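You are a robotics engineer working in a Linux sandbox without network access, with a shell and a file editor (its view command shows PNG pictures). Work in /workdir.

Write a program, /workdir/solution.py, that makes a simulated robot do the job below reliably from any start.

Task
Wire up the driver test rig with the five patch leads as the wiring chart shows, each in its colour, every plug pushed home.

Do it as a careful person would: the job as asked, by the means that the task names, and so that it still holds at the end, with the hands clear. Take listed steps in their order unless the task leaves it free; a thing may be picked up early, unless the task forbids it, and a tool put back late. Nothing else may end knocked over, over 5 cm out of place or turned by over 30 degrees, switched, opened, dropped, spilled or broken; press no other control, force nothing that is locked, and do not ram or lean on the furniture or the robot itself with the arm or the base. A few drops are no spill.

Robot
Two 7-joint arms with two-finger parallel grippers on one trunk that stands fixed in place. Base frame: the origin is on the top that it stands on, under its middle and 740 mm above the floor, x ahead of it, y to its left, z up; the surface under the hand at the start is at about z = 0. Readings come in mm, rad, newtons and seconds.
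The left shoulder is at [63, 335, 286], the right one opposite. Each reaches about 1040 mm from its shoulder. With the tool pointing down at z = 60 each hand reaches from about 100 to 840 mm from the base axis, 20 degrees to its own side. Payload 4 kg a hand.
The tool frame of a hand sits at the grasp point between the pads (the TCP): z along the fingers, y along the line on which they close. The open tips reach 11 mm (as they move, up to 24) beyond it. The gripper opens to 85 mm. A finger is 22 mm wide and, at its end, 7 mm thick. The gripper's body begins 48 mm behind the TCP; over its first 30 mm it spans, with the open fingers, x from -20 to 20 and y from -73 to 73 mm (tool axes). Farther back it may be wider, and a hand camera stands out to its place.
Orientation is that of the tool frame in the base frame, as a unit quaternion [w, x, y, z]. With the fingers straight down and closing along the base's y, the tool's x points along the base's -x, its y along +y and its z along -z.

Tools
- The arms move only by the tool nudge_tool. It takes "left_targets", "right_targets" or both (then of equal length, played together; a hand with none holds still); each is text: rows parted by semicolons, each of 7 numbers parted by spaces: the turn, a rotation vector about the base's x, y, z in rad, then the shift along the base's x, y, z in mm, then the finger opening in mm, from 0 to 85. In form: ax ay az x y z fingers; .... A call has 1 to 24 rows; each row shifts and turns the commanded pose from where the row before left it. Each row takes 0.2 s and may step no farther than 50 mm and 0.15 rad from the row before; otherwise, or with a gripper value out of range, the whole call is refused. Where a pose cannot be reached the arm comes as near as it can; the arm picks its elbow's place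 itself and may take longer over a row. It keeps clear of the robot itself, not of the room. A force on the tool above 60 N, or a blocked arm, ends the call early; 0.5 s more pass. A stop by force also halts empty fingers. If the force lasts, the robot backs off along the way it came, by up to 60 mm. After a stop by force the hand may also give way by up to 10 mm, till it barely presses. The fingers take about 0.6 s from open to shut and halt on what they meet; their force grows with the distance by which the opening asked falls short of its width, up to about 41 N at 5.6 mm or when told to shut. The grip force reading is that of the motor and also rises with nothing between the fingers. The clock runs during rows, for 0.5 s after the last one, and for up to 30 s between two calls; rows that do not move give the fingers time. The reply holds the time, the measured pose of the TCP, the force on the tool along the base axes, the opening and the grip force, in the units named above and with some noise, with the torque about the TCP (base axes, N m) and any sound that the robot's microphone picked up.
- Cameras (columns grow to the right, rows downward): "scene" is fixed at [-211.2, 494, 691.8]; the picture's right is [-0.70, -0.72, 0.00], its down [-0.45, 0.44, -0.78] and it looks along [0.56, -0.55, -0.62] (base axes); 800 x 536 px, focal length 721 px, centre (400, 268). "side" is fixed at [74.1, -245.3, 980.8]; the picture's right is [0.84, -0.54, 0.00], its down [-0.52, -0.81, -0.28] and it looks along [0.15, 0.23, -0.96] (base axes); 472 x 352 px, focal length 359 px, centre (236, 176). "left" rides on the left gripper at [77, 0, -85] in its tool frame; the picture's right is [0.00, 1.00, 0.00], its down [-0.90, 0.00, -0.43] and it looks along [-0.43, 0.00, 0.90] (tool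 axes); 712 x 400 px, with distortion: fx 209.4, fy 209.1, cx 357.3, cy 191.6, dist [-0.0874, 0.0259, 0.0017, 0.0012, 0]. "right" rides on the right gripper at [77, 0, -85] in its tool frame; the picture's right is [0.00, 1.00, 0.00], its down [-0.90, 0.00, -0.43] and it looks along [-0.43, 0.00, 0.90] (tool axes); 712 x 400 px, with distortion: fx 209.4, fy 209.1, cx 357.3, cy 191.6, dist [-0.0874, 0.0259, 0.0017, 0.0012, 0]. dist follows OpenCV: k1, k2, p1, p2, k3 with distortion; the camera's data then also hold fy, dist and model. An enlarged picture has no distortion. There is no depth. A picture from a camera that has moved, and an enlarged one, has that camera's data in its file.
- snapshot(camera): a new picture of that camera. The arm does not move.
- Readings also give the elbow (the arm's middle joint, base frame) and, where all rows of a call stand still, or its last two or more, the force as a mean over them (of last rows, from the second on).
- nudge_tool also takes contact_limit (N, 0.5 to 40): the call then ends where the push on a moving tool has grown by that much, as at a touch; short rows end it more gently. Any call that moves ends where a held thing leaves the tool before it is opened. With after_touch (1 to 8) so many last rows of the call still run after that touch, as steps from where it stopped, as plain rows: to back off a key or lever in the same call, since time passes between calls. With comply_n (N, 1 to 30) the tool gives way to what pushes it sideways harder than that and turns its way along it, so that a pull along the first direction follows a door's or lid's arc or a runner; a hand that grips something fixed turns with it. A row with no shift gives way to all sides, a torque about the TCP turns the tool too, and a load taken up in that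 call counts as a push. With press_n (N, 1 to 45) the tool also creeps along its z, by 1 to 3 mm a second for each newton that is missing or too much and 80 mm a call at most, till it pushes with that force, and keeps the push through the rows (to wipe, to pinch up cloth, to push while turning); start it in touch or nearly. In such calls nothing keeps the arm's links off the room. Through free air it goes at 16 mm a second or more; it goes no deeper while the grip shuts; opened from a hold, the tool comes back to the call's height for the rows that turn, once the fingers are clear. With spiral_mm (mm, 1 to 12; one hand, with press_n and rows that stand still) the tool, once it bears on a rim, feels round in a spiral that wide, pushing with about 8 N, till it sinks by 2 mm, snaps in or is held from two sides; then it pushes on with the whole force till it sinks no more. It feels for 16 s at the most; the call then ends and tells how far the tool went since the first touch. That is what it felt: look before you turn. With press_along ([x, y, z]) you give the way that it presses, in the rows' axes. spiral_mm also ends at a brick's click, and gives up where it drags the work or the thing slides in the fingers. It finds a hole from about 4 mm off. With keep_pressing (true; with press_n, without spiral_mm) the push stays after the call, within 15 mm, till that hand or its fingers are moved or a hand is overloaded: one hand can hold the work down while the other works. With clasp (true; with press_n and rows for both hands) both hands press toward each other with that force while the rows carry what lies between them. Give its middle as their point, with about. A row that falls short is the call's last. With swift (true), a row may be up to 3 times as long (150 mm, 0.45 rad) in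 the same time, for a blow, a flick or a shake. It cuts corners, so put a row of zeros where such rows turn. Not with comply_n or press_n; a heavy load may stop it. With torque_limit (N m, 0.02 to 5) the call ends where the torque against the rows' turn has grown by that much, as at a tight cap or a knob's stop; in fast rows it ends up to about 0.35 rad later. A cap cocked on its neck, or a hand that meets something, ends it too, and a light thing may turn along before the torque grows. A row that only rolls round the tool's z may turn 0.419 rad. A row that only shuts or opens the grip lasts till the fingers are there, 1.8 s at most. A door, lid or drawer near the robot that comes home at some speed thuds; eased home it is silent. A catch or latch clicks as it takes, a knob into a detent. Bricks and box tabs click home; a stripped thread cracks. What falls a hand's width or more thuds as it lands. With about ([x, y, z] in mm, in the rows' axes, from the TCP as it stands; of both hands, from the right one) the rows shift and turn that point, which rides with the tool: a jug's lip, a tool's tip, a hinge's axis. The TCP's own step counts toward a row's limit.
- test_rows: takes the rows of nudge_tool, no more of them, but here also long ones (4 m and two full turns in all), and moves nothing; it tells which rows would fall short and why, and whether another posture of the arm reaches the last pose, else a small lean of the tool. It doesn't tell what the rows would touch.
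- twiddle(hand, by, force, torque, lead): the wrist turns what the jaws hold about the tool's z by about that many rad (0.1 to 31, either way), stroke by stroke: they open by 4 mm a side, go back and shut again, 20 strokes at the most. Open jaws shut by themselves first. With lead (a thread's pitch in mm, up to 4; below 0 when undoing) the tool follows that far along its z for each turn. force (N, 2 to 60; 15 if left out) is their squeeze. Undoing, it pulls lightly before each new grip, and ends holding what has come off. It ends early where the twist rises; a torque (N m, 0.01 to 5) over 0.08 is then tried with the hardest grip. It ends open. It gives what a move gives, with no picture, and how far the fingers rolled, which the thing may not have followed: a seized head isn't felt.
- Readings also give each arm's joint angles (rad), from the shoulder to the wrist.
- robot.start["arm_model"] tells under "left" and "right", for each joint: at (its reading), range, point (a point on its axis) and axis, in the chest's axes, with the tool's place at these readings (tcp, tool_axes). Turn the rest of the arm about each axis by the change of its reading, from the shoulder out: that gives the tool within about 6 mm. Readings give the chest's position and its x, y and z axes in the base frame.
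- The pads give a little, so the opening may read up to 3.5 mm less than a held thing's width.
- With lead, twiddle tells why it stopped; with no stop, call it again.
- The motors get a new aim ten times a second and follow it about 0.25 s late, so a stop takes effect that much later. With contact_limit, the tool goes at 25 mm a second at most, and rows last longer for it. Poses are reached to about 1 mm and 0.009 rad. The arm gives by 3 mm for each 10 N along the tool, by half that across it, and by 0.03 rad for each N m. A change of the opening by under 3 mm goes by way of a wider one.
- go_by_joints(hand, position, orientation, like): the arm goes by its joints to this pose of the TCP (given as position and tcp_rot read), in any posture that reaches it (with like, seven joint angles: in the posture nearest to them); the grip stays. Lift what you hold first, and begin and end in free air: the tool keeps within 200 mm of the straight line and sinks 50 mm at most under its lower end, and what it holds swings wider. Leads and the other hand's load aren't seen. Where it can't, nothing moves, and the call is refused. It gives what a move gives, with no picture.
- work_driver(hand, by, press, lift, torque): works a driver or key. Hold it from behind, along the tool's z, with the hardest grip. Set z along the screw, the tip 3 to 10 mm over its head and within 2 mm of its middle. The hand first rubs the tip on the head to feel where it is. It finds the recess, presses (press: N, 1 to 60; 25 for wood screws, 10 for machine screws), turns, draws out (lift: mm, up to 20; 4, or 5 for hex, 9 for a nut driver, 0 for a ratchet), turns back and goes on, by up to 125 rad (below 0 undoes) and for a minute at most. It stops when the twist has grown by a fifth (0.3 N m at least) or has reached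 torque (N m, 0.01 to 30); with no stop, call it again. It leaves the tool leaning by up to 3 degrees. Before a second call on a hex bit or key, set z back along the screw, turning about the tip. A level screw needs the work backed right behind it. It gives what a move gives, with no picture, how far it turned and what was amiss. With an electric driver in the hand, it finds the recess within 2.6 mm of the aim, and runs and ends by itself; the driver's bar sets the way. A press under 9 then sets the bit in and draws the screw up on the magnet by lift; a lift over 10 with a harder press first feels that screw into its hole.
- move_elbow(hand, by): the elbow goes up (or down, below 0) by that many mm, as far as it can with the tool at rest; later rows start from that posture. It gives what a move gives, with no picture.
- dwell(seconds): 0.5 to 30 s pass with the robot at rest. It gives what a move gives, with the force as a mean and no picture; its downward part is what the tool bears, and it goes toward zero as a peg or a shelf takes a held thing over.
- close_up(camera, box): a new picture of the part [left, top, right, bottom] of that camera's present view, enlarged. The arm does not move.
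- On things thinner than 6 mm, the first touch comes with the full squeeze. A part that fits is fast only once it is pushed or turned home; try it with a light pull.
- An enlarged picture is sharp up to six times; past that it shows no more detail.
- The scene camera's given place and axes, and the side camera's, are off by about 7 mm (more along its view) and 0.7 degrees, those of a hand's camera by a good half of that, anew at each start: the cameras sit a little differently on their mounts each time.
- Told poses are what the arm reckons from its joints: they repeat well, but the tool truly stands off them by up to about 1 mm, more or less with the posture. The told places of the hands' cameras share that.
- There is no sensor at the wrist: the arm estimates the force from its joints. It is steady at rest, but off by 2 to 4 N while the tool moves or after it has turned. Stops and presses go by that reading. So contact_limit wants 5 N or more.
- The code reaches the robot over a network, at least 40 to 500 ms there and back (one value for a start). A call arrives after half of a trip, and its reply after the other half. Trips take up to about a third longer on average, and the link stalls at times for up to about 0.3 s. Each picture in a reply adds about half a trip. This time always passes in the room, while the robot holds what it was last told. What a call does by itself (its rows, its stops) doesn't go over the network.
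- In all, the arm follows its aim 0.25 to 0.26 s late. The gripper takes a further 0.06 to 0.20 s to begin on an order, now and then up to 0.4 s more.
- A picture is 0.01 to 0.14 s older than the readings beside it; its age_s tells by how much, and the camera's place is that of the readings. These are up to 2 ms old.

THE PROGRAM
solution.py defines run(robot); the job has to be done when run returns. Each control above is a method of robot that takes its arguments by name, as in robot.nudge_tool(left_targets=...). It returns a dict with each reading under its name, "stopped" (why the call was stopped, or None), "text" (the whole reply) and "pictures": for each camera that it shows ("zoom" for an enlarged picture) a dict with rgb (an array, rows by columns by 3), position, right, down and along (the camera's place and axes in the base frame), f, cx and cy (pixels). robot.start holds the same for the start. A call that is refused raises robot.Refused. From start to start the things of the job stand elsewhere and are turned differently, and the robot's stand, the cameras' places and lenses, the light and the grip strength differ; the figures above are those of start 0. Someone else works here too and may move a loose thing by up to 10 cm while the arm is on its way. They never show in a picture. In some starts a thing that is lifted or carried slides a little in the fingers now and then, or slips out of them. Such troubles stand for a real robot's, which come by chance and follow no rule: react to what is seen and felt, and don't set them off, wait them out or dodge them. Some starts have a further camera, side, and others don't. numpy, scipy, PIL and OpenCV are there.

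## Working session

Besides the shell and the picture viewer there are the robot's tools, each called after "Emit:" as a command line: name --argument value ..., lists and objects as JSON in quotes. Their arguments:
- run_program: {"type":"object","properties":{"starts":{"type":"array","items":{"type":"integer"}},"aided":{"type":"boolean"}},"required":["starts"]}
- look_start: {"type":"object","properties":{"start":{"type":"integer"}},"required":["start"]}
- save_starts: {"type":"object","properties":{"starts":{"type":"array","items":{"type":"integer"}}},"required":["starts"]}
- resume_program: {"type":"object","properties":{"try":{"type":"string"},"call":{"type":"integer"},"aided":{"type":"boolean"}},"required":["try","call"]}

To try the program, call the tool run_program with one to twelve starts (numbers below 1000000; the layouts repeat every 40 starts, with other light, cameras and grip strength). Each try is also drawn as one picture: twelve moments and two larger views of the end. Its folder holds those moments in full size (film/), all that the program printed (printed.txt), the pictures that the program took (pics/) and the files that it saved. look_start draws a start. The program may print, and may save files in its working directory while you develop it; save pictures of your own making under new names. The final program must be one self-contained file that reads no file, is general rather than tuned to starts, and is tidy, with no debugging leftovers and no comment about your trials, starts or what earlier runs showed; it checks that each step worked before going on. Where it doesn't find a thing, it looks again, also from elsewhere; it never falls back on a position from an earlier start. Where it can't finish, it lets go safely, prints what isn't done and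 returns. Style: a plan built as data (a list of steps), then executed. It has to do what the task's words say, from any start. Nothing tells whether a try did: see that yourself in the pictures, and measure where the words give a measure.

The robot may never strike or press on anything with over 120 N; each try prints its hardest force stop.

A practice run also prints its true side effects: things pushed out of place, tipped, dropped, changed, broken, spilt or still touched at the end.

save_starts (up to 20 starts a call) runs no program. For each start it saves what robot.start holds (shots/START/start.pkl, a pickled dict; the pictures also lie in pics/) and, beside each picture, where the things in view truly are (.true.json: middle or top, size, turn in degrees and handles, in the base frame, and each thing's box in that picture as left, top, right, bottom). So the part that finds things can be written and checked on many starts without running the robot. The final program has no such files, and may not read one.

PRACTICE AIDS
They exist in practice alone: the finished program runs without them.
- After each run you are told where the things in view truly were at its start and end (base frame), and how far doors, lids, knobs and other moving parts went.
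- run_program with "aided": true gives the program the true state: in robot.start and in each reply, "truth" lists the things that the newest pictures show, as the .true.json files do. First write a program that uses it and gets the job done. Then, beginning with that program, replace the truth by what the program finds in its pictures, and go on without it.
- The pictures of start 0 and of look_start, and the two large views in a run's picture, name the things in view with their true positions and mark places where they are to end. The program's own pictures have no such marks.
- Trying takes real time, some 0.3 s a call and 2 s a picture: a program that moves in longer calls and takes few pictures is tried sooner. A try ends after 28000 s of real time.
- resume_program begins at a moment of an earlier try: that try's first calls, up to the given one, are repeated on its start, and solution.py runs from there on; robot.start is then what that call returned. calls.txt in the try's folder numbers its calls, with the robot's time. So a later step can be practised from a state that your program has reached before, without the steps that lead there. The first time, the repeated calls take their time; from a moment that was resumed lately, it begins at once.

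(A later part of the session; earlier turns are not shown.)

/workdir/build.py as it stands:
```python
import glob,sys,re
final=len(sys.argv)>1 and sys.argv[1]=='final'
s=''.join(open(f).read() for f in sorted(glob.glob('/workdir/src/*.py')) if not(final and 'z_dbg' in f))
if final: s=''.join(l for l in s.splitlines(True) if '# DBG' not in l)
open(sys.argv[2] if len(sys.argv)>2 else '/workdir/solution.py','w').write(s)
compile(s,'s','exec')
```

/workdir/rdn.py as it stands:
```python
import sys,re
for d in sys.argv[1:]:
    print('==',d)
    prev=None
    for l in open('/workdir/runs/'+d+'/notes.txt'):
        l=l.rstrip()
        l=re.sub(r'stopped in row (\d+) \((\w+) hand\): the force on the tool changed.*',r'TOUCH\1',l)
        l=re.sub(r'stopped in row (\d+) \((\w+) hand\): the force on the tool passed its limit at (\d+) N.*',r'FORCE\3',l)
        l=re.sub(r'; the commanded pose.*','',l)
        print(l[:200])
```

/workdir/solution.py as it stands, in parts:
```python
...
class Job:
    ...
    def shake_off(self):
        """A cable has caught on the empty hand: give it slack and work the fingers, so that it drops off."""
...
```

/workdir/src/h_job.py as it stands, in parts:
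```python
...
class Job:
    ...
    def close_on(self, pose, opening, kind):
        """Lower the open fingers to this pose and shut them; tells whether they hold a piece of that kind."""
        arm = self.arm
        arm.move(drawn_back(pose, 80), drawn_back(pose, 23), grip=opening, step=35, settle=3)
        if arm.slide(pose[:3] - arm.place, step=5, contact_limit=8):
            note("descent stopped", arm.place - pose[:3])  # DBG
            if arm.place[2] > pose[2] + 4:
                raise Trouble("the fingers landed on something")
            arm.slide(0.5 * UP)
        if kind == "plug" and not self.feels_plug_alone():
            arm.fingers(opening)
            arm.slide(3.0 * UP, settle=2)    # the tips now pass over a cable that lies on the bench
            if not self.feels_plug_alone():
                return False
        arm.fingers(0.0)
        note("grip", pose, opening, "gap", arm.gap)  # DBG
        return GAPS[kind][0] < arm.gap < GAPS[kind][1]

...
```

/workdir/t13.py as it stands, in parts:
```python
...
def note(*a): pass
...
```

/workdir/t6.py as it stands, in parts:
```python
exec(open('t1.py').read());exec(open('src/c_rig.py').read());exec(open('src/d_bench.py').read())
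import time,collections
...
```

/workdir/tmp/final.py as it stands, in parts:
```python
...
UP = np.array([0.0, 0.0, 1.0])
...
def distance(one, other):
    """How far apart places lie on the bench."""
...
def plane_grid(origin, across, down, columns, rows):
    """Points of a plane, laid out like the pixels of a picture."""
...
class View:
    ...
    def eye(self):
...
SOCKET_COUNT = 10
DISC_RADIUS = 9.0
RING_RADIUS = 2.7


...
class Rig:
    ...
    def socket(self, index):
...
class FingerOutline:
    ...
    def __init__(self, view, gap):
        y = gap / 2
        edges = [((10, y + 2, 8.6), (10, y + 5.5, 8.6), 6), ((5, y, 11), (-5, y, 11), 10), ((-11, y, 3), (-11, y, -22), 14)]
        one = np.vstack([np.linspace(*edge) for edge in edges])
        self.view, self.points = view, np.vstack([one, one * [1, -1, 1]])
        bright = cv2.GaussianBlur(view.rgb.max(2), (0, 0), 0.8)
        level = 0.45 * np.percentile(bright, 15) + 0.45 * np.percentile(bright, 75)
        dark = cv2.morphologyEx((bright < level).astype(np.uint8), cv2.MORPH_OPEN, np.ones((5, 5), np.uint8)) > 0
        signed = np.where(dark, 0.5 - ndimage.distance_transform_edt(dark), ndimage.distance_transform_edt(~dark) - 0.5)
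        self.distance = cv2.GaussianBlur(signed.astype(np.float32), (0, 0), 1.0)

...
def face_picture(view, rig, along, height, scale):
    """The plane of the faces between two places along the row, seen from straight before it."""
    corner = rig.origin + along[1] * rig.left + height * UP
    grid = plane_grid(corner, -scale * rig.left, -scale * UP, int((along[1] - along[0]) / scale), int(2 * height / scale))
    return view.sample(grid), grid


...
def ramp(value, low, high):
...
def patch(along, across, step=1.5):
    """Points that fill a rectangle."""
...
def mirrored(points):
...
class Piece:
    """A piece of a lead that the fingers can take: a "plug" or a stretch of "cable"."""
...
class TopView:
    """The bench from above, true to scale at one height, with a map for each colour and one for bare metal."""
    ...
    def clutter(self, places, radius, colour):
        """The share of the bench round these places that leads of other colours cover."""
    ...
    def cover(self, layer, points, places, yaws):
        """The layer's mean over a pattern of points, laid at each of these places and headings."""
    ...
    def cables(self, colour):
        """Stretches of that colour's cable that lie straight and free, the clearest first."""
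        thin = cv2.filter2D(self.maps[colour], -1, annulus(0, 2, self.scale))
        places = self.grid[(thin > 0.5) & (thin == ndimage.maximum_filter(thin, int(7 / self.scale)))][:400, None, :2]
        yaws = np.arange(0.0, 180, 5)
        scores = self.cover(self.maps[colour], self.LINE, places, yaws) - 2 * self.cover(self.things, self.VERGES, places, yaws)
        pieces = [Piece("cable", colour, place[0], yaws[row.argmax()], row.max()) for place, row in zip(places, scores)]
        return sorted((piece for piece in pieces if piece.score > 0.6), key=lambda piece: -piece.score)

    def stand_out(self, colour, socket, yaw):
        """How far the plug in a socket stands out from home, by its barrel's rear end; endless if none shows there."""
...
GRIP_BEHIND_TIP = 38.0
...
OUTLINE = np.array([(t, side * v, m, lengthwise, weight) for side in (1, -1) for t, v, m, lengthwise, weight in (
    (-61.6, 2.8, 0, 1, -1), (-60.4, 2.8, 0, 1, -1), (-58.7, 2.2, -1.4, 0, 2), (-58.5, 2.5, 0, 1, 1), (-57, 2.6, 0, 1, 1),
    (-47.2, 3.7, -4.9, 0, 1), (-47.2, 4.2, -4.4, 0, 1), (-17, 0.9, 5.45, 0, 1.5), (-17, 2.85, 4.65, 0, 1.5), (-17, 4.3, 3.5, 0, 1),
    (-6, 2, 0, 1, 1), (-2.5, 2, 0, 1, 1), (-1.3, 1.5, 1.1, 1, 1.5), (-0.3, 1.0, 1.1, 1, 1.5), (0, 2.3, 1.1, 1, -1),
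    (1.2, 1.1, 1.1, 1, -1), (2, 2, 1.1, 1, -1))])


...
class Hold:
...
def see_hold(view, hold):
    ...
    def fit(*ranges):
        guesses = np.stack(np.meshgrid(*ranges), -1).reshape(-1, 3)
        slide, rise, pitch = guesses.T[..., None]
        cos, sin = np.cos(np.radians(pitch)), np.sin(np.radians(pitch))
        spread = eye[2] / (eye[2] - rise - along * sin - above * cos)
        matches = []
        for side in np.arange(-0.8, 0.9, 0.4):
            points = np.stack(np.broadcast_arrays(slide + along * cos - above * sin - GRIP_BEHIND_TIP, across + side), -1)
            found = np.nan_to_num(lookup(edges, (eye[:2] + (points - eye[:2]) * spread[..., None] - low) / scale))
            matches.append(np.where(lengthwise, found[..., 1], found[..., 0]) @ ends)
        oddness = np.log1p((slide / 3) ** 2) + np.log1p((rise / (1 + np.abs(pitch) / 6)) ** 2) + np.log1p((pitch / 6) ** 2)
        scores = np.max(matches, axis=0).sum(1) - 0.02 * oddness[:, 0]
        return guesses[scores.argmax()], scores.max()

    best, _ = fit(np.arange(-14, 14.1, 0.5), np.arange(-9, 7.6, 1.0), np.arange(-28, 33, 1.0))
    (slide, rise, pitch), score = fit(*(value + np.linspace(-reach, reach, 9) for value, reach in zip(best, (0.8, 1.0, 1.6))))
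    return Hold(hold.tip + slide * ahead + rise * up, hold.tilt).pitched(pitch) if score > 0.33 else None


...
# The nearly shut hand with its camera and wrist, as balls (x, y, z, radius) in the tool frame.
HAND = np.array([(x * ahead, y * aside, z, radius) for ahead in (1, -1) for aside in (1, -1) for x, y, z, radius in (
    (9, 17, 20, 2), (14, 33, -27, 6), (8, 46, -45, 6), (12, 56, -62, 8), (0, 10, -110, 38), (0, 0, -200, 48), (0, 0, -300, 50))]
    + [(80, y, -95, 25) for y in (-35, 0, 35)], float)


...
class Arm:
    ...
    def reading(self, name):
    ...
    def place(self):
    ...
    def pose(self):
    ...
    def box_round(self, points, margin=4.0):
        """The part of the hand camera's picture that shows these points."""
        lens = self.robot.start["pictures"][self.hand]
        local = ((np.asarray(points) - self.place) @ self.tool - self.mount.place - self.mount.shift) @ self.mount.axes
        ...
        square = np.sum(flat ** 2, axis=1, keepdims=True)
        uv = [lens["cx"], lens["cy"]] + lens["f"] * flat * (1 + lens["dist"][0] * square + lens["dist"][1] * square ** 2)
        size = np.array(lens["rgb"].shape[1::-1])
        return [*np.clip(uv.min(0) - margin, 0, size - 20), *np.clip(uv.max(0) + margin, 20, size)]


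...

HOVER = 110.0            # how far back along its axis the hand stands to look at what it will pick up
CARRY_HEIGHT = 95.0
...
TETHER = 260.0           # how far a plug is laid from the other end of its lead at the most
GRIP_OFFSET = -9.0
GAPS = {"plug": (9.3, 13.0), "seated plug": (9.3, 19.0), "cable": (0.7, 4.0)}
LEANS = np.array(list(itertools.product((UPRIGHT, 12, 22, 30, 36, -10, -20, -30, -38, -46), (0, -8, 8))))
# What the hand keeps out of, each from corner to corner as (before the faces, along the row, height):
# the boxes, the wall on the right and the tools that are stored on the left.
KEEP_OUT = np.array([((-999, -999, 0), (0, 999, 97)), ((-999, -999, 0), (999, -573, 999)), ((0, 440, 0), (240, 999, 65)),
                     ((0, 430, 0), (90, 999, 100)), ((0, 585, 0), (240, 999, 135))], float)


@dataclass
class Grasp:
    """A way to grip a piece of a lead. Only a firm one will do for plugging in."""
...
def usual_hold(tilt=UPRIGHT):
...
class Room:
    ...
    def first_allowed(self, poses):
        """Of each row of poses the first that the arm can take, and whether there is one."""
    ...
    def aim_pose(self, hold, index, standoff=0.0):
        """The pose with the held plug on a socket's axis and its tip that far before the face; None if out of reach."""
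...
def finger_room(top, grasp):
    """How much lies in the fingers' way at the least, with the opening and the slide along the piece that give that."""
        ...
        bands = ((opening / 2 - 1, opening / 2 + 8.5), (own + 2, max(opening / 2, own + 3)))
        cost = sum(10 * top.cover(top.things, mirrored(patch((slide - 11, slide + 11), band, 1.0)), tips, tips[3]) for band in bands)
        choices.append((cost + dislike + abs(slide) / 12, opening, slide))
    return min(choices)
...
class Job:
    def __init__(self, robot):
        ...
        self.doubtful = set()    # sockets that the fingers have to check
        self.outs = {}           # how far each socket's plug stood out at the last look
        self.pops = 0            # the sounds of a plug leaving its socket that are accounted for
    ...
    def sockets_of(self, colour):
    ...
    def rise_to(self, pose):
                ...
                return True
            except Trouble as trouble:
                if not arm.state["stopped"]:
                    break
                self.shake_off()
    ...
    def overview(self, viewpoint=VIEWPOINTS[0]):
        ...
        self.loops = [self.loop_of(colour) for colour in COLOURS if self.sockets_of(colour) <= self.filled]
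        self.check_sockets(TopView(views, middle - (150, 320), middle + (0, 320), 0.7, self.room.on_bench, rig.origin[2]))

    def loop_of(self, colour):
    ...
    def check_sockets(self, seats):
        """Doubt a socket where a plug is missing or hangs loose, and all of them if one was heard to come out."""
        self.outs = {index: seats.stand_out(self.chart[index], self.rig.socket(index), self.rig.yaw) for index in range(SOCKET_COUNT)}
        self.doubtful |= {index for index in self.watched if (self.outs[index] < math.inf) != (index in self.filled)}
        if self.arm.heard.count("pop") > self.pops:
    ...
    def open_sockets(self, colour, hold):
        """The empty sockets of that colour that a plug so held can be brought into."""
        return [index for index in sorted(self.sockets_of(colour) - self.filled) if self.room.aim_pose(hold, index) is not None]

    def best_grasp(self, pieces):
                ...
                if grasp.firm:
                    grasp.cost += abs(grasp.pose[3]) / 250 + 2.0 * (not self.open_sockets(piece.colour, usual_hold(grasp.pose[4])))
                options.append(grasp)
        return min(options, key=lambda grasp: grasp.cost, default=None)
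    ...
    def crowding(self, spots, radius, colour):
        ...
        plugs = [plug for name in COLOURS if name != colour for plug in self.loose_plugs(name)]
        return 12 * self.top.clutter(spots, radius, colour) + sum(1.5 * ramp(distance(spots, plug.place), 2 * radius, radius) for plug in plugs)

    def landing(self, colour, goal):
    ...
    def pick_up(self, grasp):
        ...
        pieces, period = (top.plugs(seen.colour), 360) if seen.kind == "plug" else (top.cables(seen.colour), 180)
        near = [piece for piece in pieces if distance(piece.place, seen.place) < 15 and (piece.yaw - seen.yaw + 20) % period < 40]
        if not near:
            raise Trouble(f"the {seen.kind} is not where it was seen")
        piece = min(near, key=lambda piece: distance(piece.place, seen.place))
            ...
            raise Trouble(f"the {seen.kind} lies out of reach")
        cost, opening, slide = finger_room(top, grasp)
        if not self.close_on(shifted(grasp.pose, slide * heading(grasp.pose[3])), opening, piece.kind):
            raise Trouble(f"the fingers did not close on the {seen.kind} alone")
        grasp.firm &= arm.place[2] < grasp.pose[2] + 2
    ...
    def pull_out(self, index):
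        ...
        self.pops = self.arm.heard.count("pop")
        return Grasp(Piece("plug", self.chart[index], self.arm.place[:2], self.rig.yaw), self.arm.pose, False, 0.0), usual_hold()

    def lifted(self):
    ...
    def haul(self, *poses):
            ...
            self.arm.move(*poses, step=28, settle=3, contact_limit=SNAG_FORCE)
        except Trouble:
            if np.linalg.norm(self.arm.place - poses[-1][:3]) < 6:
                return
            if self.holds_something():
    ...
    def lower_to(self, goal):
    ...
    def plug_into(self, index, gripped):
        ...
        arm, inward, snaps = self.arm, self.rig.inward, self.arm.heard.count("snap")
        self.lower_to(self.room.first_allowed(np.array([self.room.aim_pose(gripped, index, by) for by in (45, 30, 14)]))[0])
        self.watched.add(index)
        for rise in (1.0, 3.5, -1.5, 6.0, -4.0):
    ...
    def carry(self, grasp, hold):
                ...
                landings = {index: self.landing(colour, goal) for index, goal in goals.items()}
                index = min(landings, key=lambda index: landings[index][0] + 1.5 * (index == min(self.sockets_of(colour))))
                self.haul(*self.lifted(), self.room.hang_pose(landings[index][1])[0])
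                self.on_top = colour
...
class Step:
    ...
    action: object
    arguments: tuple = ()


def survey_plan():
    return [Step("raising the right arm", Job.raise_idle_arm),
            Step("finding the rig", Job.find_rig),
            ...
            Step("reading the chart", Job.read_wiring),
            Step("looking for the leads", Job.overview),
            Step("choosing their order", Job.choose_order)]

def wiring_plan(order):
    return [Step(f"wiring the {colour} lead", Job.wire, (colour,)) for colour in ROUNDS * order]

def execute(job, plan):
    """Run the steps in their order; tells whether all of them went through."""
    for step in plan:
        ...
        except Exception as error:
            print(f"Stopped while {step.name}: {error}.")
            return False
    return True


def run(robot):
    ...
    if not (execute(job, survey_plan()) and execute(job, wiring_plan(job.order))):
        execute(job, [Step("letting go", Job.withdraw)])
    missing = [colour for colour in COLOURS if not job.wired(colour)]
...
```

```bash
cd /workdir && python3 - <<'EOF'
def edit(p,pairs):
    s=open('src/'+p).read()
    for a,b in pairs:
        assert s.count(a)==1,(p,s.count(a),a)
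        s=s.replace(a,b)
    open('src/'+p,'w').write(s)
edit('c_rig.py',[
('RING_RADIUS = 2.7\n',''),
('''        edges = [((10, y + 2, 8.6), (10, y + 5.5, 8.6), 6), ((5, y, 11), (-5, y, 11), 10), ((-11, y, 3), (-11, y, -22), 14)]
''','''        edges = [((10, y + 2, 8.6), (10, y + 5.5, 8.6), 6), ((5, y, 11), (-5, y, 11), 10),
                 ((-11, y, 3), (-11, y, -22), 14)]
'''),
('''    grid = plane_grid(corner, -scale * rig.left, -scale * UP, int((along[1] - along[0]) / scale), int(2 * height / scale))
''','''    columns, rows = int((along[1] - along[0]) / scale), int(2 * height / scale)
    grid = plane_grid(corner, -scale * rig.left, -scale * UP, columns, rows)
'''),
])
edit('d_bench.py',[
('''        scores = self.cover(self.maps[colour], self.LINE, places, yaws) - 2 * self.cover(self.things, self.VERGES, places, yaws)
''','''        scores = (self.cover(self.maps[colour], self.LINE, places, yaws)
                  - 2 * self.cover(self.things, self.VERGES, places, yaws))
'''),
])
edit('e_held.py',[
('''    (-61.6, 2.8, 0, 1, -1), (-60.4, 2.8, 0, 1, -1), (-58.7, 2.2, -1.4, 0, 2), (-58.5, 2.5, 0, 1, 1), (-57, 2.6, 0, 1, 1),
    (-47.2, 3.7, -4.9, 0, 1), (-47.2, 4.2, -4.4, 0, 1), (-17, 0.9, 5.45, 0, 1.5), (-17, 2.85, 4.65, 0, 1.5), (-17, 4.3, 3.5, 0, 1),
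    (-6, 2, 0, 1, 1), (-2.5, 2, 0, 1, 1), (-1.3, 1.5, 1.1, 1, 1.5), (-0.3, 1.0, 1.1, 1, 1.5), (0, 2.3, 1.1, 1, -1),
    (1.2, 1.1, 1.1, 1, -1), (2, 2, 1.1, 1, -1))])
''','''    (-61.6, 2.8, 0, 1, -1), (-60.4, 2.8, 0, 1, -1), (-58.7, 2.2, -1.4, 0, 2), (-58.5, 2.5, 0, 1, 1),
    (-57, 2.6, 0, 1, 1), (-47.2, 3.7, -4.9, 0, 1), (-47.2, 4.2, -4.4, 0, 1), (-17, 0.9, 5.45, 0, 1.5),
    (-17, 2.85, 4.65, 0, 1.5), (-17, 4.3, 3.5, 0, 1), (-6, 2, 0, 1, 1), (-2.5, 2, 0, 1, 1), (-1.3, 1.5, 1.1, 1, 1.5),
    (-0.3, 1.0, 1.1, 1, 1.5), (0, 2.3, 1.1, 1, -1), (1.2, 1.1, 1.1, 1, -1), (2, 2, 1.1, 1, -1))])
'''),
('''        spread = eye[2] / (eye[2] - rise - along * sin - above * cos)
''','''        forward = slide + along * cos - above * sin - GRIP_BEHIND_TIP
        spread = eye[2] / (eye[2] - rise - along * sin - above * cos)
'''),
('''np.broadcast_arrays(slide + along * cos - above * sin - GRIP_BEHIND_TIP, across + side)''','np.broadcast_arrays(forward, across + side)'),
('''        oddness = np.log1p((slide / 3) ** 2) + np.log1p((rise / (1 + np.abs(pitch) / 6)) ** 2) + np.log1p((pitch / 6) ** 2)
''','''        oddness = sum(np.log1p(part ** 2) for part in (slide / 3, rise / (1 + np.abs(pitch) / 6), pitch / 6))
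'''),
('''    (slide, rise, pitch), score = fit(*(value + np.linspace(-reach, reach, 9) for value, reach in zip(best, (0.8, 1.0, 1.6))))
''','''    finer = [value + np.linspace(-reach, reach, 9) for value, reach in zip(best, (0.8, 1.0, 1.6))]
    (slide, rise, pitch), score = fit(*finer)
'''),
])
edit('f_arms.py',[
('''HAND = np.array([(x * ahead, y * aside, z, radius) for ahead in (1, -1) for aside in (1, -1) for x, y, z, radius in (
    (9, 17, 20, 2), (14, 33, -27, 6), (8, 46, -45, 6), (12, 56, -62, 8), (0, 10, -110, 38), (0, 0, -200, 48), (0, 0, -300, 50))]
    + [(80, y, -95, 25) for y in (-35, 0, 35)], float)
''','''HAND = np.array([(x * ahead, y * aside, z, radius) for ahead in (1, -1) for aside in (1, -1) for x, y, z, radius in (
    (9, 17, 20, 2), (14, 33, -27, 6), (8, 46, -45, 6), (12, 56, -62, 8), (0, 10, -110, 38), (0, 0, -200, 48),
    (0, 0, -300, 50))] + [(80, y, -95, 25) for y in (-35, 0, 35)], float)
'''),
('''        uv = [lens["cx"], lens["cy"]] + lens["f"] * flat * (1 + lens["dist"][0] * square + lens["dist"][1] * square ** 2)
''','''        bent = flat * (1 + lens["dist"][0] * square + lens["dist"][1] * square ** 2)
        uv = [lens["cx"], lens["cy"]] + lens["f"] * bent
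'''),
])
edit('g_room.py',[
('''KEEP_OUT = np.array([((-999, -999, 0), (0, 999, 97)), ((-999, -999, 0), (999, -573, 999)), ((0, 440, 0), (240, 999, 65)),
                     ((0, 430, 0), (90, 999, 100)), ((0, 585, 0), (240, 999, 135))], float)
''','''KEEP_OUT = np.array([((-999, -999, 0), (0, 999, 97)),
                     ((-999, -999, 0), (999, -573, 999)),
                     ((0, 440, 0), (240, 999, 65)), ((0, 430, 0), (90, 999, 100)), ((0, 585, 0), (240, 999, 135))])
'''),
('''        cost = sum(10 * top.cover(top.things, mirrored(patch((slide - 11, slide + 11), band, 1.0)), tips, tips[3]) for band in bands)
''','''        areas = [mirrored(patch((slide - 11, slide + 11), band, 1.0)) for band in bands]
        cost = sum(10 * top.cover(top.things, area, tips, tips[3]) for area in areas)
'''),
('''HOVER = 110.0 ''','''HOVER = 110.0 '''),
('''GRIP_OFFSET = -9.0
GAPS = {"plug": (9.3, 13.0), "seated plug": (9.3, 19.0), "cable": (0.7, 4.0)}
LEANS''','''GRIP_OFFSET = -9.0       # where a plug is gripped, from its middle
# What the opening reads with the fingers shut on each kind of piece, and the tilts and rolls that a grip may have.
GAPS = {"plug": (9.3, 13.0), "seated plug": (9.3, 19.0), "cable": (0.7, 4.0)}
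LEANS'''),
])
edit('h_job.py',[
('''            except Trouble as trouble:
                note("RISE", trouble, arm.pose, arm.reading("force"))  # DBG
''','''            except Trouble:
                note("RISE", arm.state["stopped"], arm.pose, arm.reading("force"))  # DBG
'''),
('''        self.check_sockets(TopView(views, middle - (150, 320), middle + (0, 320), 0.7, self.room.on_bench, rig.origin[2]))
''','''        seats = TopView(views, middle - (150, 320), middle + (0, 320), 0.7, self.room.on_bench, rig.origin[2])
        self.check_sockets(seats)
'''),
('''        self.outs = {index: seats.stand_out(self.chart[index], self.rig.socket(index), self.rig.yaw) for index in range(SOCKET_COUNT)}
''','''        self.outs = [seats.stand_out(colour, self.rig.socket(index), self.rig.yaw)
                     for index, colour in enumerate(self.chart)]
'''),
('self.outs = {}           #','self.outs = []           #'),
('''        return [index for index in sorted(self.sockets_of(colour) - self.filled) if self.room.aim_pose(hold, index) is not None]
''','''        empty = sorted(self.sockets_of(colour) - self.filled)
        return [index for index in empty if self.room.aim_pose(hold, index) is not None]
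'''),
('''                    grasp.cost += abs(grasp.pose[3]) / 250 + 2.0 * (not self.open_sockets(piece.colour, usual_hold(grasp.pose[4])))
''','''                    sockets = self.open_sockets(piece.colour, usual_hold(grasp.pose[4]))
                    grasp.cost += abs(grasp.pose[3]) / 250 + 2.0 * (not sockets)
'''),
('''        return 12 * self.top.clutter(spots, radius, colour) + sum(1.5 * ramp(distance(spots, plug.place), 2 * radius, radius) for plug in plugs)
''','''        nearness = sum(ramp(distance(spots, plug.place), 2 * radius, radius) for plug in plugs)
        return 12 * self.top.clutter(spots, radius, colour) + 1.5 * nearness
'''),
('''        near = [piece for piece in pieces if distance(piece.place, seen.place) < 15 and (piece.yaw - seen.yaw + 20) % period < 40]
''','''        near = [piece for piece in pieces
                if distance(piece.place, seen.place) < 15 and (piece.yaw - seen.yaw + 20) % period < 40]
'''),
('''        cost, opening, slide = finger_room(top, grasp)
        note("grasp", piece, "cost", cost, "firm", grasp.firm)  # DBG
''','''        _, opening, slide = finger_room(top, grasp)
        note("grasp", piece, "cost", _, "firm", grasp.firm)  # DBG
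'''),
('''        return Grasp(Piece("plug", self.chart[index], self.arm.place[:2], self.rig.yaw), self.arm.pose, False, 0.0), usual_hold()
''','''        plug = Piece("plug", self.chart[index], self.arm.place[:2], self.rig.yaw)
        return Grasp(plug, self.arm.pose, False, 0.0), usual_hold()
'''),
('''        self.lower_to(self.room.first_allowed(np.array([self.room.aim_pose(gripped, index, by) for by in (45, 30, 14)]))[0])
''','''        approaches = np.array([self.room.aim_pose(gripped, index, standoff) for standoff in (45, 30, 14)])
        self.lower_to(self.room.first_allowed(approaches)[0])
'''),
('''                index = min(landings, key=lambda index: landings[index][0] + 1.5 * (index == min(self.sockets_of(colour))))
''','''                leftmost = min(self.sockets_of(colour))
                index = min(landings, key=lambda index: landings[index][0] + 1.5 * (index == leftmost))
'''),
('''        except Trouble as trouble:
            note("holding", trouble, self.arm.gap, self.arm.pose)  # DBG
''','''        except Trouble:
            note("holding", self.arm.gap, self.arm.pose)  # DBG
'''),
('''    arguments: tuple = ()

''','''    arguments: tuple = ()
    remedy: tuple = ()    # steps that let the plan go on after this one has failed

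'''),
('''def survey_plan():
    return [''','''LETTING_GO = Step("letting go", Job.withdraw)
LOOKING = Step("looking for the leads", Job.overview)


def survey_plan():
    return ['''),
('''            Step("looking for the leads", Job.overview),
            Step("choosing''','''            LOOKING,
            Step("choosing'''),
('''Job.wire, (colour,)) for colour''','''Job.wire, (colour,), (LETTING_GO, LOOKING)) for colour'''),
('''    """Run the steps in their order; tells whether all of them went through."""''','''    """Run the steps in their order; tells whether the plan came to its end."""'''),
('''            print(f"Stopped while {step.name}: {error}.")
            return False
''','''            print(f"Stopped while {step.name}: {error}.")
            if not (step.remedy and execute(job, step.remedy)):
                return False
'''),
('''[Step("letting go", Job.withdraw)])''','[LETTING_GO])'),
])
EOF
python3 build.py final tmp/final.py && python3 lint.py tmp/final.py; python3 seat.py $(ls runs | grep -E '^02[25]' | grep -v 022_start34036); sed -n '/the plan$/,$p' tmp/final.py
```

```text
unused def run
1413 lines
# ---------------------------------------------------------------- the plan

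ROUNDS = 3    # later rounds do nothing unless a lead was left unfinished or has been disturbed


@dataclass
class Step:
    name: str
    action: object
    arguments: tuple = ()
    remedy: tuple = ()    # steps that let the plan go on after this one has failed


LETTING_GO = Step("letting go", Job.withdraw)
LOOKING = Step("looking for the leads", Job.overview)


def survey_plan():
    return [Step("raising the right arm", Job.raise_idle_arm),
            Step("finding the rig", Job.find_rig),
            Step("measuring the sockets", Job.measure_sockets),
            Step("reading the chart", Job.read_wiring),
            LOOKING,
            Step("choosing their order", Job.choose_order)]


def wiring_plan(order):
    return [Step(f"wiring the {colour} lead", Job.wire, (colour,), (LETTING_GO, LOOKING)) for colour in ROUNDS * order]


def execute(job, plan):
    """Run the steps in their order; tells whether the plan came to its end."""
    for step in plan:
        try:
            step.action(job, *step.arguments)
        except Exception as error:
            print(f"Stopped while {step.name}: {error}.")
            if not (step.remedy and execute(job, step.remedy)):
                return False
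    return True


def run(robot):
    job = Job(robot)
    if not (execute(job, survey_plan()) and execute(job, wiring_plan(job.order))):
        execute(job, [LETTING_GO])
    missing = [colour for colour in COLOURS if not job.wired(colour)]
    print(f"Not wired: {', '.join(missing)}." if missing else "All five leads are wired.")
```

```bash
cd /workdir && python3 build.py && cat >> solution.py <<'EOF'


COUNT = {}
def inject(name, at, fault):
    real = getattr(Job, name)
    def wrapped(self, *a, **k):
        COUNT[name] = COUNT.get(name, 0) + 1
        if COUNT[name] in at:
            note("INJECT", name)
            return fault(self, real, *a, **k)
        return real(self, *a, **k)
    setattr(Job, name, wrapped)
def boom(self, real, *a, **k): raise ValueError("injected")
def shake(self, real, *a, **k):
    self.shake_off(); return real(self, *a, **k)
def crowded(self, real):
    real(self); return False
inject("check_hold", (4,), boom)
inject("check_sockets", (7,), boom)
inject("rise_to", (3,), shake)
inject("feels_plug_alone", (2, 7, 8, 11), crowded)
EOF
```

```text
(no output)
```

Emit:
run_program --starts '[54005,55020,56027]' --aided true

```text
start 54005: the program ran to its end; ended at 1116 s after 341 calls; force stops 0; side effects: none; picture: runs/026_start54005/film.png
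truly, at the start (base frame, mm): red patch lead middle [198.0, 113.0, 2.0]; red banana plug middle [223.0, 225.0, 6.0], turned -23.0 degrees; red banana plug middle [262.0, 208.0, 6.0], turned -23.0 degrees; yellow patch lead middle [205.0, -213.0, 2.0]; yellow banana plug middle [167.0, -105.0, 6.0], turned 9.0 degrees; yellow banana plug middle [209.0, -98.0, 6.0], turned 9.0 degrees; black patch lead middle [251.0, -424.0, 2.0]; black banana plug middle [229.0, -312.0, 6.0], turned 1.0 degrees; black banana plug middle [271.0, -311.0, 6.0], turned 1.0 degrees; blue patch lead middle [370.0, 77.0, 2.0]; blue banana plug middle [331.0, 185.0, 6.0], turned 9.0 degrees; blue banana plug middle [373.0, 192.0, 6.0], turned 9.0 degrees; green patch lead middle [307.0, -329.0, 2.0]; green banana plug middle [289.0, -215.0, 6.0], turned -2.0 degrees; green banana plug middle [331.0, -217.0, 6.0], turned -2.0 degrees; wiring chart middle [649.0, -110.0, 133.0], turned -90.0 degrees
truly, at the end (base frame, mm): red patch lead middle [317.0, 112.0, 15.0]; red banana plug middle [422.0, 181.0, 36.0], turned -89.0 degrees; red banana plug middle [422.0, 51.0, 36.0], turned -89.0 degrees; yellow patch lead middle [326.0, 25.0, 16.0]; yellow banana plug middle [422.0, 129.0, 36.0], turned -90.0 degrees; yellow banana plug middle [422.0, -76.0, 36.0], turned -90.0 degrees; black patch lead middle [347.0, -62.0, 31.0]; black banana plug middle [423.0, -125.0, 36.0], turned -90.0 degrees; black banana plug middle [422.0, -1.0, 36.0], turned 90.0 degrees; blue patch lead middle [317.0, -247.0, 20.0]; blue banana plug middle [423.0, -179.0, 36.0], turned -90.0 degrees; blue banana plug middle [423.0, -303.0, 36.0], turned -90.0 degrees; green patch lead middle [327.0, -293.0,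 17.0]; green banana plug middle [423.0, -355.0, 36.0], turned -90.0 degrees; green banana plug middle [423.0, -228.0, 36.0], turned -89.0 degrees; wiring chart middle [649.0, -110.0, 133.0], turned -90.0 degrees
The green lead: the fingers did not close on the plug alone.
Stopped while wiring the green lead: injected.
Stopped while wiring the blue lead: injected.
10 []
All five leads are wired.

start 55020: the program ran to its end; ended at 348 s after 140 calls; force stops 0; side effects: none; picture: runs/026_start55020/film.png
truly, at the start (base frame, mm): red patch lead middle [288.0, 205.0, 2.0]; red banana plug middle [224.0, 300.0, 6.0], turned 23.0 degrees; red banana plug middle [263.0, 317.0, 6.0], turned 23.0 degrees; yellow patch lead middle [203.0, -63.0, 2.0]; yellow banana plug middle [228.0, 48.0, 6.0], turned -23.0 degrees; yellow banana plug middle [267.0, 32.0, 6.0], turned -23.0 degrees; black patch lead middle [235.0, -288.0, 2.0]; black banana plug middle [242.0, -174.0, 6.0], turned -14.0 degrees; black banana plug middle [282.0, -184.0, 6.0], turned -14.0 degrees; blue patch lead middle [316.0, 95.0, 3.0]; blue banana plug middle [342.0, 209.0, 6.0], turned -31.0 degrees; blue banana plug middle [378.0, 187.0, 6.0], turned -31.0 degrees; green patch lead middle [384.0, -185.0, 2.0]; green banana plug middle [368.0, -71.0, 6.0], turned -3.0 degrees; green banana plug middle [410.0, -73.0, 6.0], turned -3.0 degrees; wiring chart middle [649.0, -10.0, 133.0], turned -90.0 degrees
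truly, at the end (base frame, mm): red patch lead middle [288.0, 205.0, 2.0]; red banana plug middle [224.0, 300.0, 6.0], turned 23.0 degrees; red banana plug middle [263.0, 317.0, 6.0], turned 23.0 degrees; yellow patch lead middle [343.0, 125.0, 19.0]; yellow banana plug middle [422.0, 24.0, 36.0], turned -90.0 degrees; yellow banana plug middle [422.0, 229.0, 36.0], turned -89.0 degrees; black patch lead middle [309.0, 1.0, 11.0]; black banana plug middle [423.0, -25.0, 36.0], turned -90.0 degrees; black banana plug middle [359.0, 105.0, 8.0], turned -60.0 degrees; blue patch lead middle [316.0, 95.0, 3.0]; blue banana plug middle [342.0, 209.0, 6.0], turned -31.0 degrees; blue banana plug middle [378.0, 187.0, 6.0], turned -31.0 degrees; green patch lead middle [384.0, -185.0, 2.0]; green banana plug middle [368.0, -71.0, 6.0], turned -3.0 degrees; green banana plug middle [410.0, -73.0, 6.0], turned -3.0 degrees; wiring chart middle [649.0, -10.0, 133.0], turned -90.0 degrees
Stopped while wiring the black lead: injected.
Stopped while looking for the leads: injected.
3 []
Not wired: red, blue, green, black.

start 56027: the program ran to its end; ended at 365 s after 139 calls; force stops 0; side effects: none; picture: runs/026_start56027/film.png
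truly, at the start (base frame, mm): red patch lead middle [270.0, 134.0, 2.0]; red banana plug middle [230.0, 242.0, 6.0], turned 9.0 degrees; red banana plug middle [272.0, 249.0, 6.0], turned 9.0 degrees; yellow patch lead middle [243.0, -34.0, 2.0]; yellow banana plug middle [174.0, 57.0, 6.0], turned 27.0 degrees; yellow banana plug middle [212.0, 76.0, 6.0], turned 27.0 degrees; black patch lead middle [208.0, -276.0, 2.0]; black banana plug middle [215.0, -162.0, 6.0], turned -14.0 degrees; black banana plug middle [256.0, -172.0, 6.0], turned -14.0 degrees; blue patch lead middle [346.0, 132.0, 2.0]; blue banana plug middle [355.0, 246.0, 6.0], turned -15.0 degrees; blue banana plug middle [396.0, 235.0, 6.0], turned -15.0 degrees; green patch lead middle [369.0, -143.0, 2.0]; green banana plug middle [360.0, -29.0, 6.0], turned -6.0 degrees; green banana plug middle [402.0, -34.0, 6.0], turned -6.0 degrees; wiring chart middle [649.0, -10.0, 133.0], turned -90.0 degrees
truly, at the end (base frame, mm): red patch lead middle [270.0, 134.0, 2.0]; red banana plug middle [230.0, 242.0, 6.0], turned 9.0 degrees; red banana plug middle [272.0, 249.0, 6.0], turned 9.0 degrees; yellow patch lead middle [243.0, -34.0, 2.0]; yellow banana plug middle [174.0, 57.0, 6.0], turned 27.0 degrees; yellow banana plug middle [212.0, 76.0, 6.0], turned 26.0 degrees; black patch lead middle [328.0, 64.0, 10.0]; black banana plug middle [422.0, -25.0, 36.0], turned -89.0 degrees; black banana plug middle [327.0, 123.0, 10.0], turned -83.0 degrees; blue patch lead middle [349.0, 131.0, 2.0]; blue banana plug middle [355.0, 246.0, 6.0], turned -15.0 degrees; blue banana plug middle [396.0, 235.0, 6.0], turned -15.0 degrees; green patch lead middle [327.0, -194.0, 17.0]; green banana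 plug middle [423.0, -255.0, 36.0], turned -89.0 degrees; green banana plug middle [423.0, -128.0, 36.0], turned -89.0 degrees; wiring chart middle [649.0, -10.0, 133.0], turned -90.0 degrees
The green lead: the arm was stopped on its way.
Stopped while wiring the black lead: injected.
Stopped while looking for the leads: injected.
3 []
Not wired: red, yellow, blue, black.
```

```bash
cd /workdir && python3 rdn.py 026_start56027 | grep -v -E " (push|held|enter|STOP) " | cut -c1-170 | head -40; python3 build.py final && python3 lint.py solution.py && md5sum solution.py && mkdir -p old/src_026 && cp src/*.py old/src_026/ && cp solution.py old/final_026.py
```

```text
== 026_start56027
15 t22 survey [435.3 13.5 35.1] [-0.1 2.4 -1.8] [ 0.3 -0. -0.2]
20 t32 order [green black blue red yellow] {}
20 t32 choose green [[[359.8 -31.4] 83.7 1.44] [[401.4 -35.4] 84.3 1.39]] 0.38
22 t37 grasp (plug green [360.8 -28.8] 84.5 1.49) cost 0.32 firm True
25 t43 pinch 11.2 0.7
26 t44 grip [359.8 -38.4 25.8 84.5 3. 0. ] 32 gap 11.2
26 t44 landing 9 [0.42 [315.4 -26.8]]
41 t110 choose green [[[319.7 -76.2] 79.4 1.45]] 0.33
43 t115 grasp (plug green [320.5 -74.6] 80.0 1.49) cost 0.49 firm True
45 t119 INJECT feels_plug_alone
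46 t120 pinch 11.2 3.4
49 t125 pinch 11.2 3.3
50 t126 grip [318.9 -84. 25.8 80. 3. 0. ] 24 gap 11.2
51 t130 put down [ 315. -127.6 27.8 50. 3. 0. ]
52 t132 holding 0.00 [ 315.7 -114.9 95.1 59.4 3.2 0. ]
53 t134 TROUBLE the arm was stopped on its way
55 t137 INJECT rise_to
62 t155 DOUBT {9} [inf inf inf inf inf inf inf inf inf 0.00]
62 t155 FEEL 9
66 t164 grip [ 407.7 -254.4 50.1 0.1 12. 0. ] 26 gap 11.2
77 t192 choose green [[[ 317.3 -100.6] 83.9 1.46]] 0.34
79 t197 grasp (plug green [318.3 -98.3] 83.9 1.49) cost 0.65 firm True
82 t203 pinch 11.2 2.1
83 t204 grip [ 317.3 -107.8 25.8 83.9 3. 0. ] 24 gap 11.2
98 t240 choose black [[[ 215.1 -161.9] 76.1 1.34] [[ 255.9 -172.4] 75.5 1.33]] 0.31
100 t244 grasp (plug black [ 216.2 -161.4] 75.5 1.37) cost 0.22 firm True
103 t250 pinch 11.2 2.6
104 t252 grip [ 213.8 -170.7 25.8 75.5 3. 0. ] 24 gap 11.2
104 t252 landing 5 [0.40 [155.5 -67.1]]
120 t311 choose black [[[186.4 -74.1] -108.8 1.26]] 1.39
123 t322 grasp (plug black [186.1 -73.1] -110.0 1.39) cost 0.05 firm True
126 t327 pinch 11.2 1.2
127 t328 grip [190.1 -62. 27.1 250. 12. 0. ] 24 gap 11.2
130 t344 INJECT check_hold
138 t362 INJECT check_sockets
unused def run
1413 lines
a415e4229dee49c45bcd65e764cf1a94  solution.py
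```

```bash
cd /workdir && for r in 026_start54005 026_start55020; do python3 rdn.py $r | grep -A6 "INJECT feels" | cut -c1-130; done
```

```text
39 t119 INJECT feels_plug_alone
40 t120 pinch 11.2 2.4
43 t126 pinch 11.2 3.2
44 t128 grip [233. -56.5 25.8 97.3 3. 0. ] 32 gap 11.2
44 t128 landing None [0.00 [275.6 113.6]]
45 t147 put down [275.1 -67.3 27.8 67.3 3. 0. ]
50 t172 INJECT rise_to
--
125 t414 INJECT feels_plug_alone
126 t415 pinch 11.2 1.8
128 t418 INJECT feels_plug_alone
129 t420 pinch 11.2 2.9
129 t420 TROUBLE the fingers did not close on the plug alone
136 t437 INJECT check_sockets
136 t437 STOP Traceback (most recent call last): File "solution.py", line 1427, in execute step.action(job, *step.arguments) ~~~~~
140 t442 choose blue [[[332.2 185.9] 98.2 1.30] [[373.6 192.3] 97.3 1.26]] 0.63
142 t449 grasp (plug blue [330. 185.3] 99.4 1.49) cost 0.00 firm True
--
181 t605 INJECT feels_plug_alone
182 t607 pinch 11.2 2.2
185 t612 pinch 11.2 3.1
186 t614 grip [233.4 105.6 25.8 92.7 3. 0. ] 32 gap 11.2
187 t618 put down [195.1 72.7 27.8 62.7 3. 0. ]
195 t643 choose red [[[195.8 87.1] 88.8 1.41]] 0.81
197 t650 grasp (plug red [193.8 87.2] 88.2 1.50) cost 0.48 firm True
46 t109 INJECT feels_plug_alone
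47 t110 pinch 11.2 2.8
50 t114 pinch 11.2 3.6
51 t116 grip [251.5 77. 25.8 120. 3. 0. ] 32 gap 11.2
52 t120 put down [214.9 52.4 27.8 60. 3. 0. ]
57 t130 INJECT rise_to
64 t147 DOUBT {4} [inf inf inf inf 1.00 inf inf 15.0 inf inf]
```

```bash
cd /workdir && sed -i 's/arm.slide(3.0 \* UP, settle=2)    # the tips/arm.slide(2.5 * UP, settle=2)    # the tips/' src/h_job.py && python3 build.py final && python3 lint.py solution.py && grep -n "the tips now" solution.py && md5sum solution.py && cp src/*.py old/src_026/ && cp solution.py old/final_026.py && python3 -c "
import random
random.seed(20261223)
lay=list(range(40));random.shuffle(lay)
s=[random.randrange(2500,24999)*40+l for l in lay]
print(s[:12]);print(s[12:24]);print(s[24:36]);print(s[36:])"
```

```text
unused def run
1413 lines
1094:            arm.slide(2.5 * UP, settle=2)    # the tips now pass over a cable that lies on the bench
69496a787be61a8b331df8ef34fa0d9d  solution.py
[103587, 140693, 701568, 378483, 854734, 570589, 946593, 650585, 486994, 921557, 434141, 236651]
[181578, 128132, 875245, 496744, 214228, 789031, 851099, 256423, 849855, 895522, 265946, 999350]
[678369, 619940, 722161, 831758, 408542, 608920, 608416, 630057, 324490, 470887, 429716, 902406]
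[732759, 943644, 316752, 664195]
```

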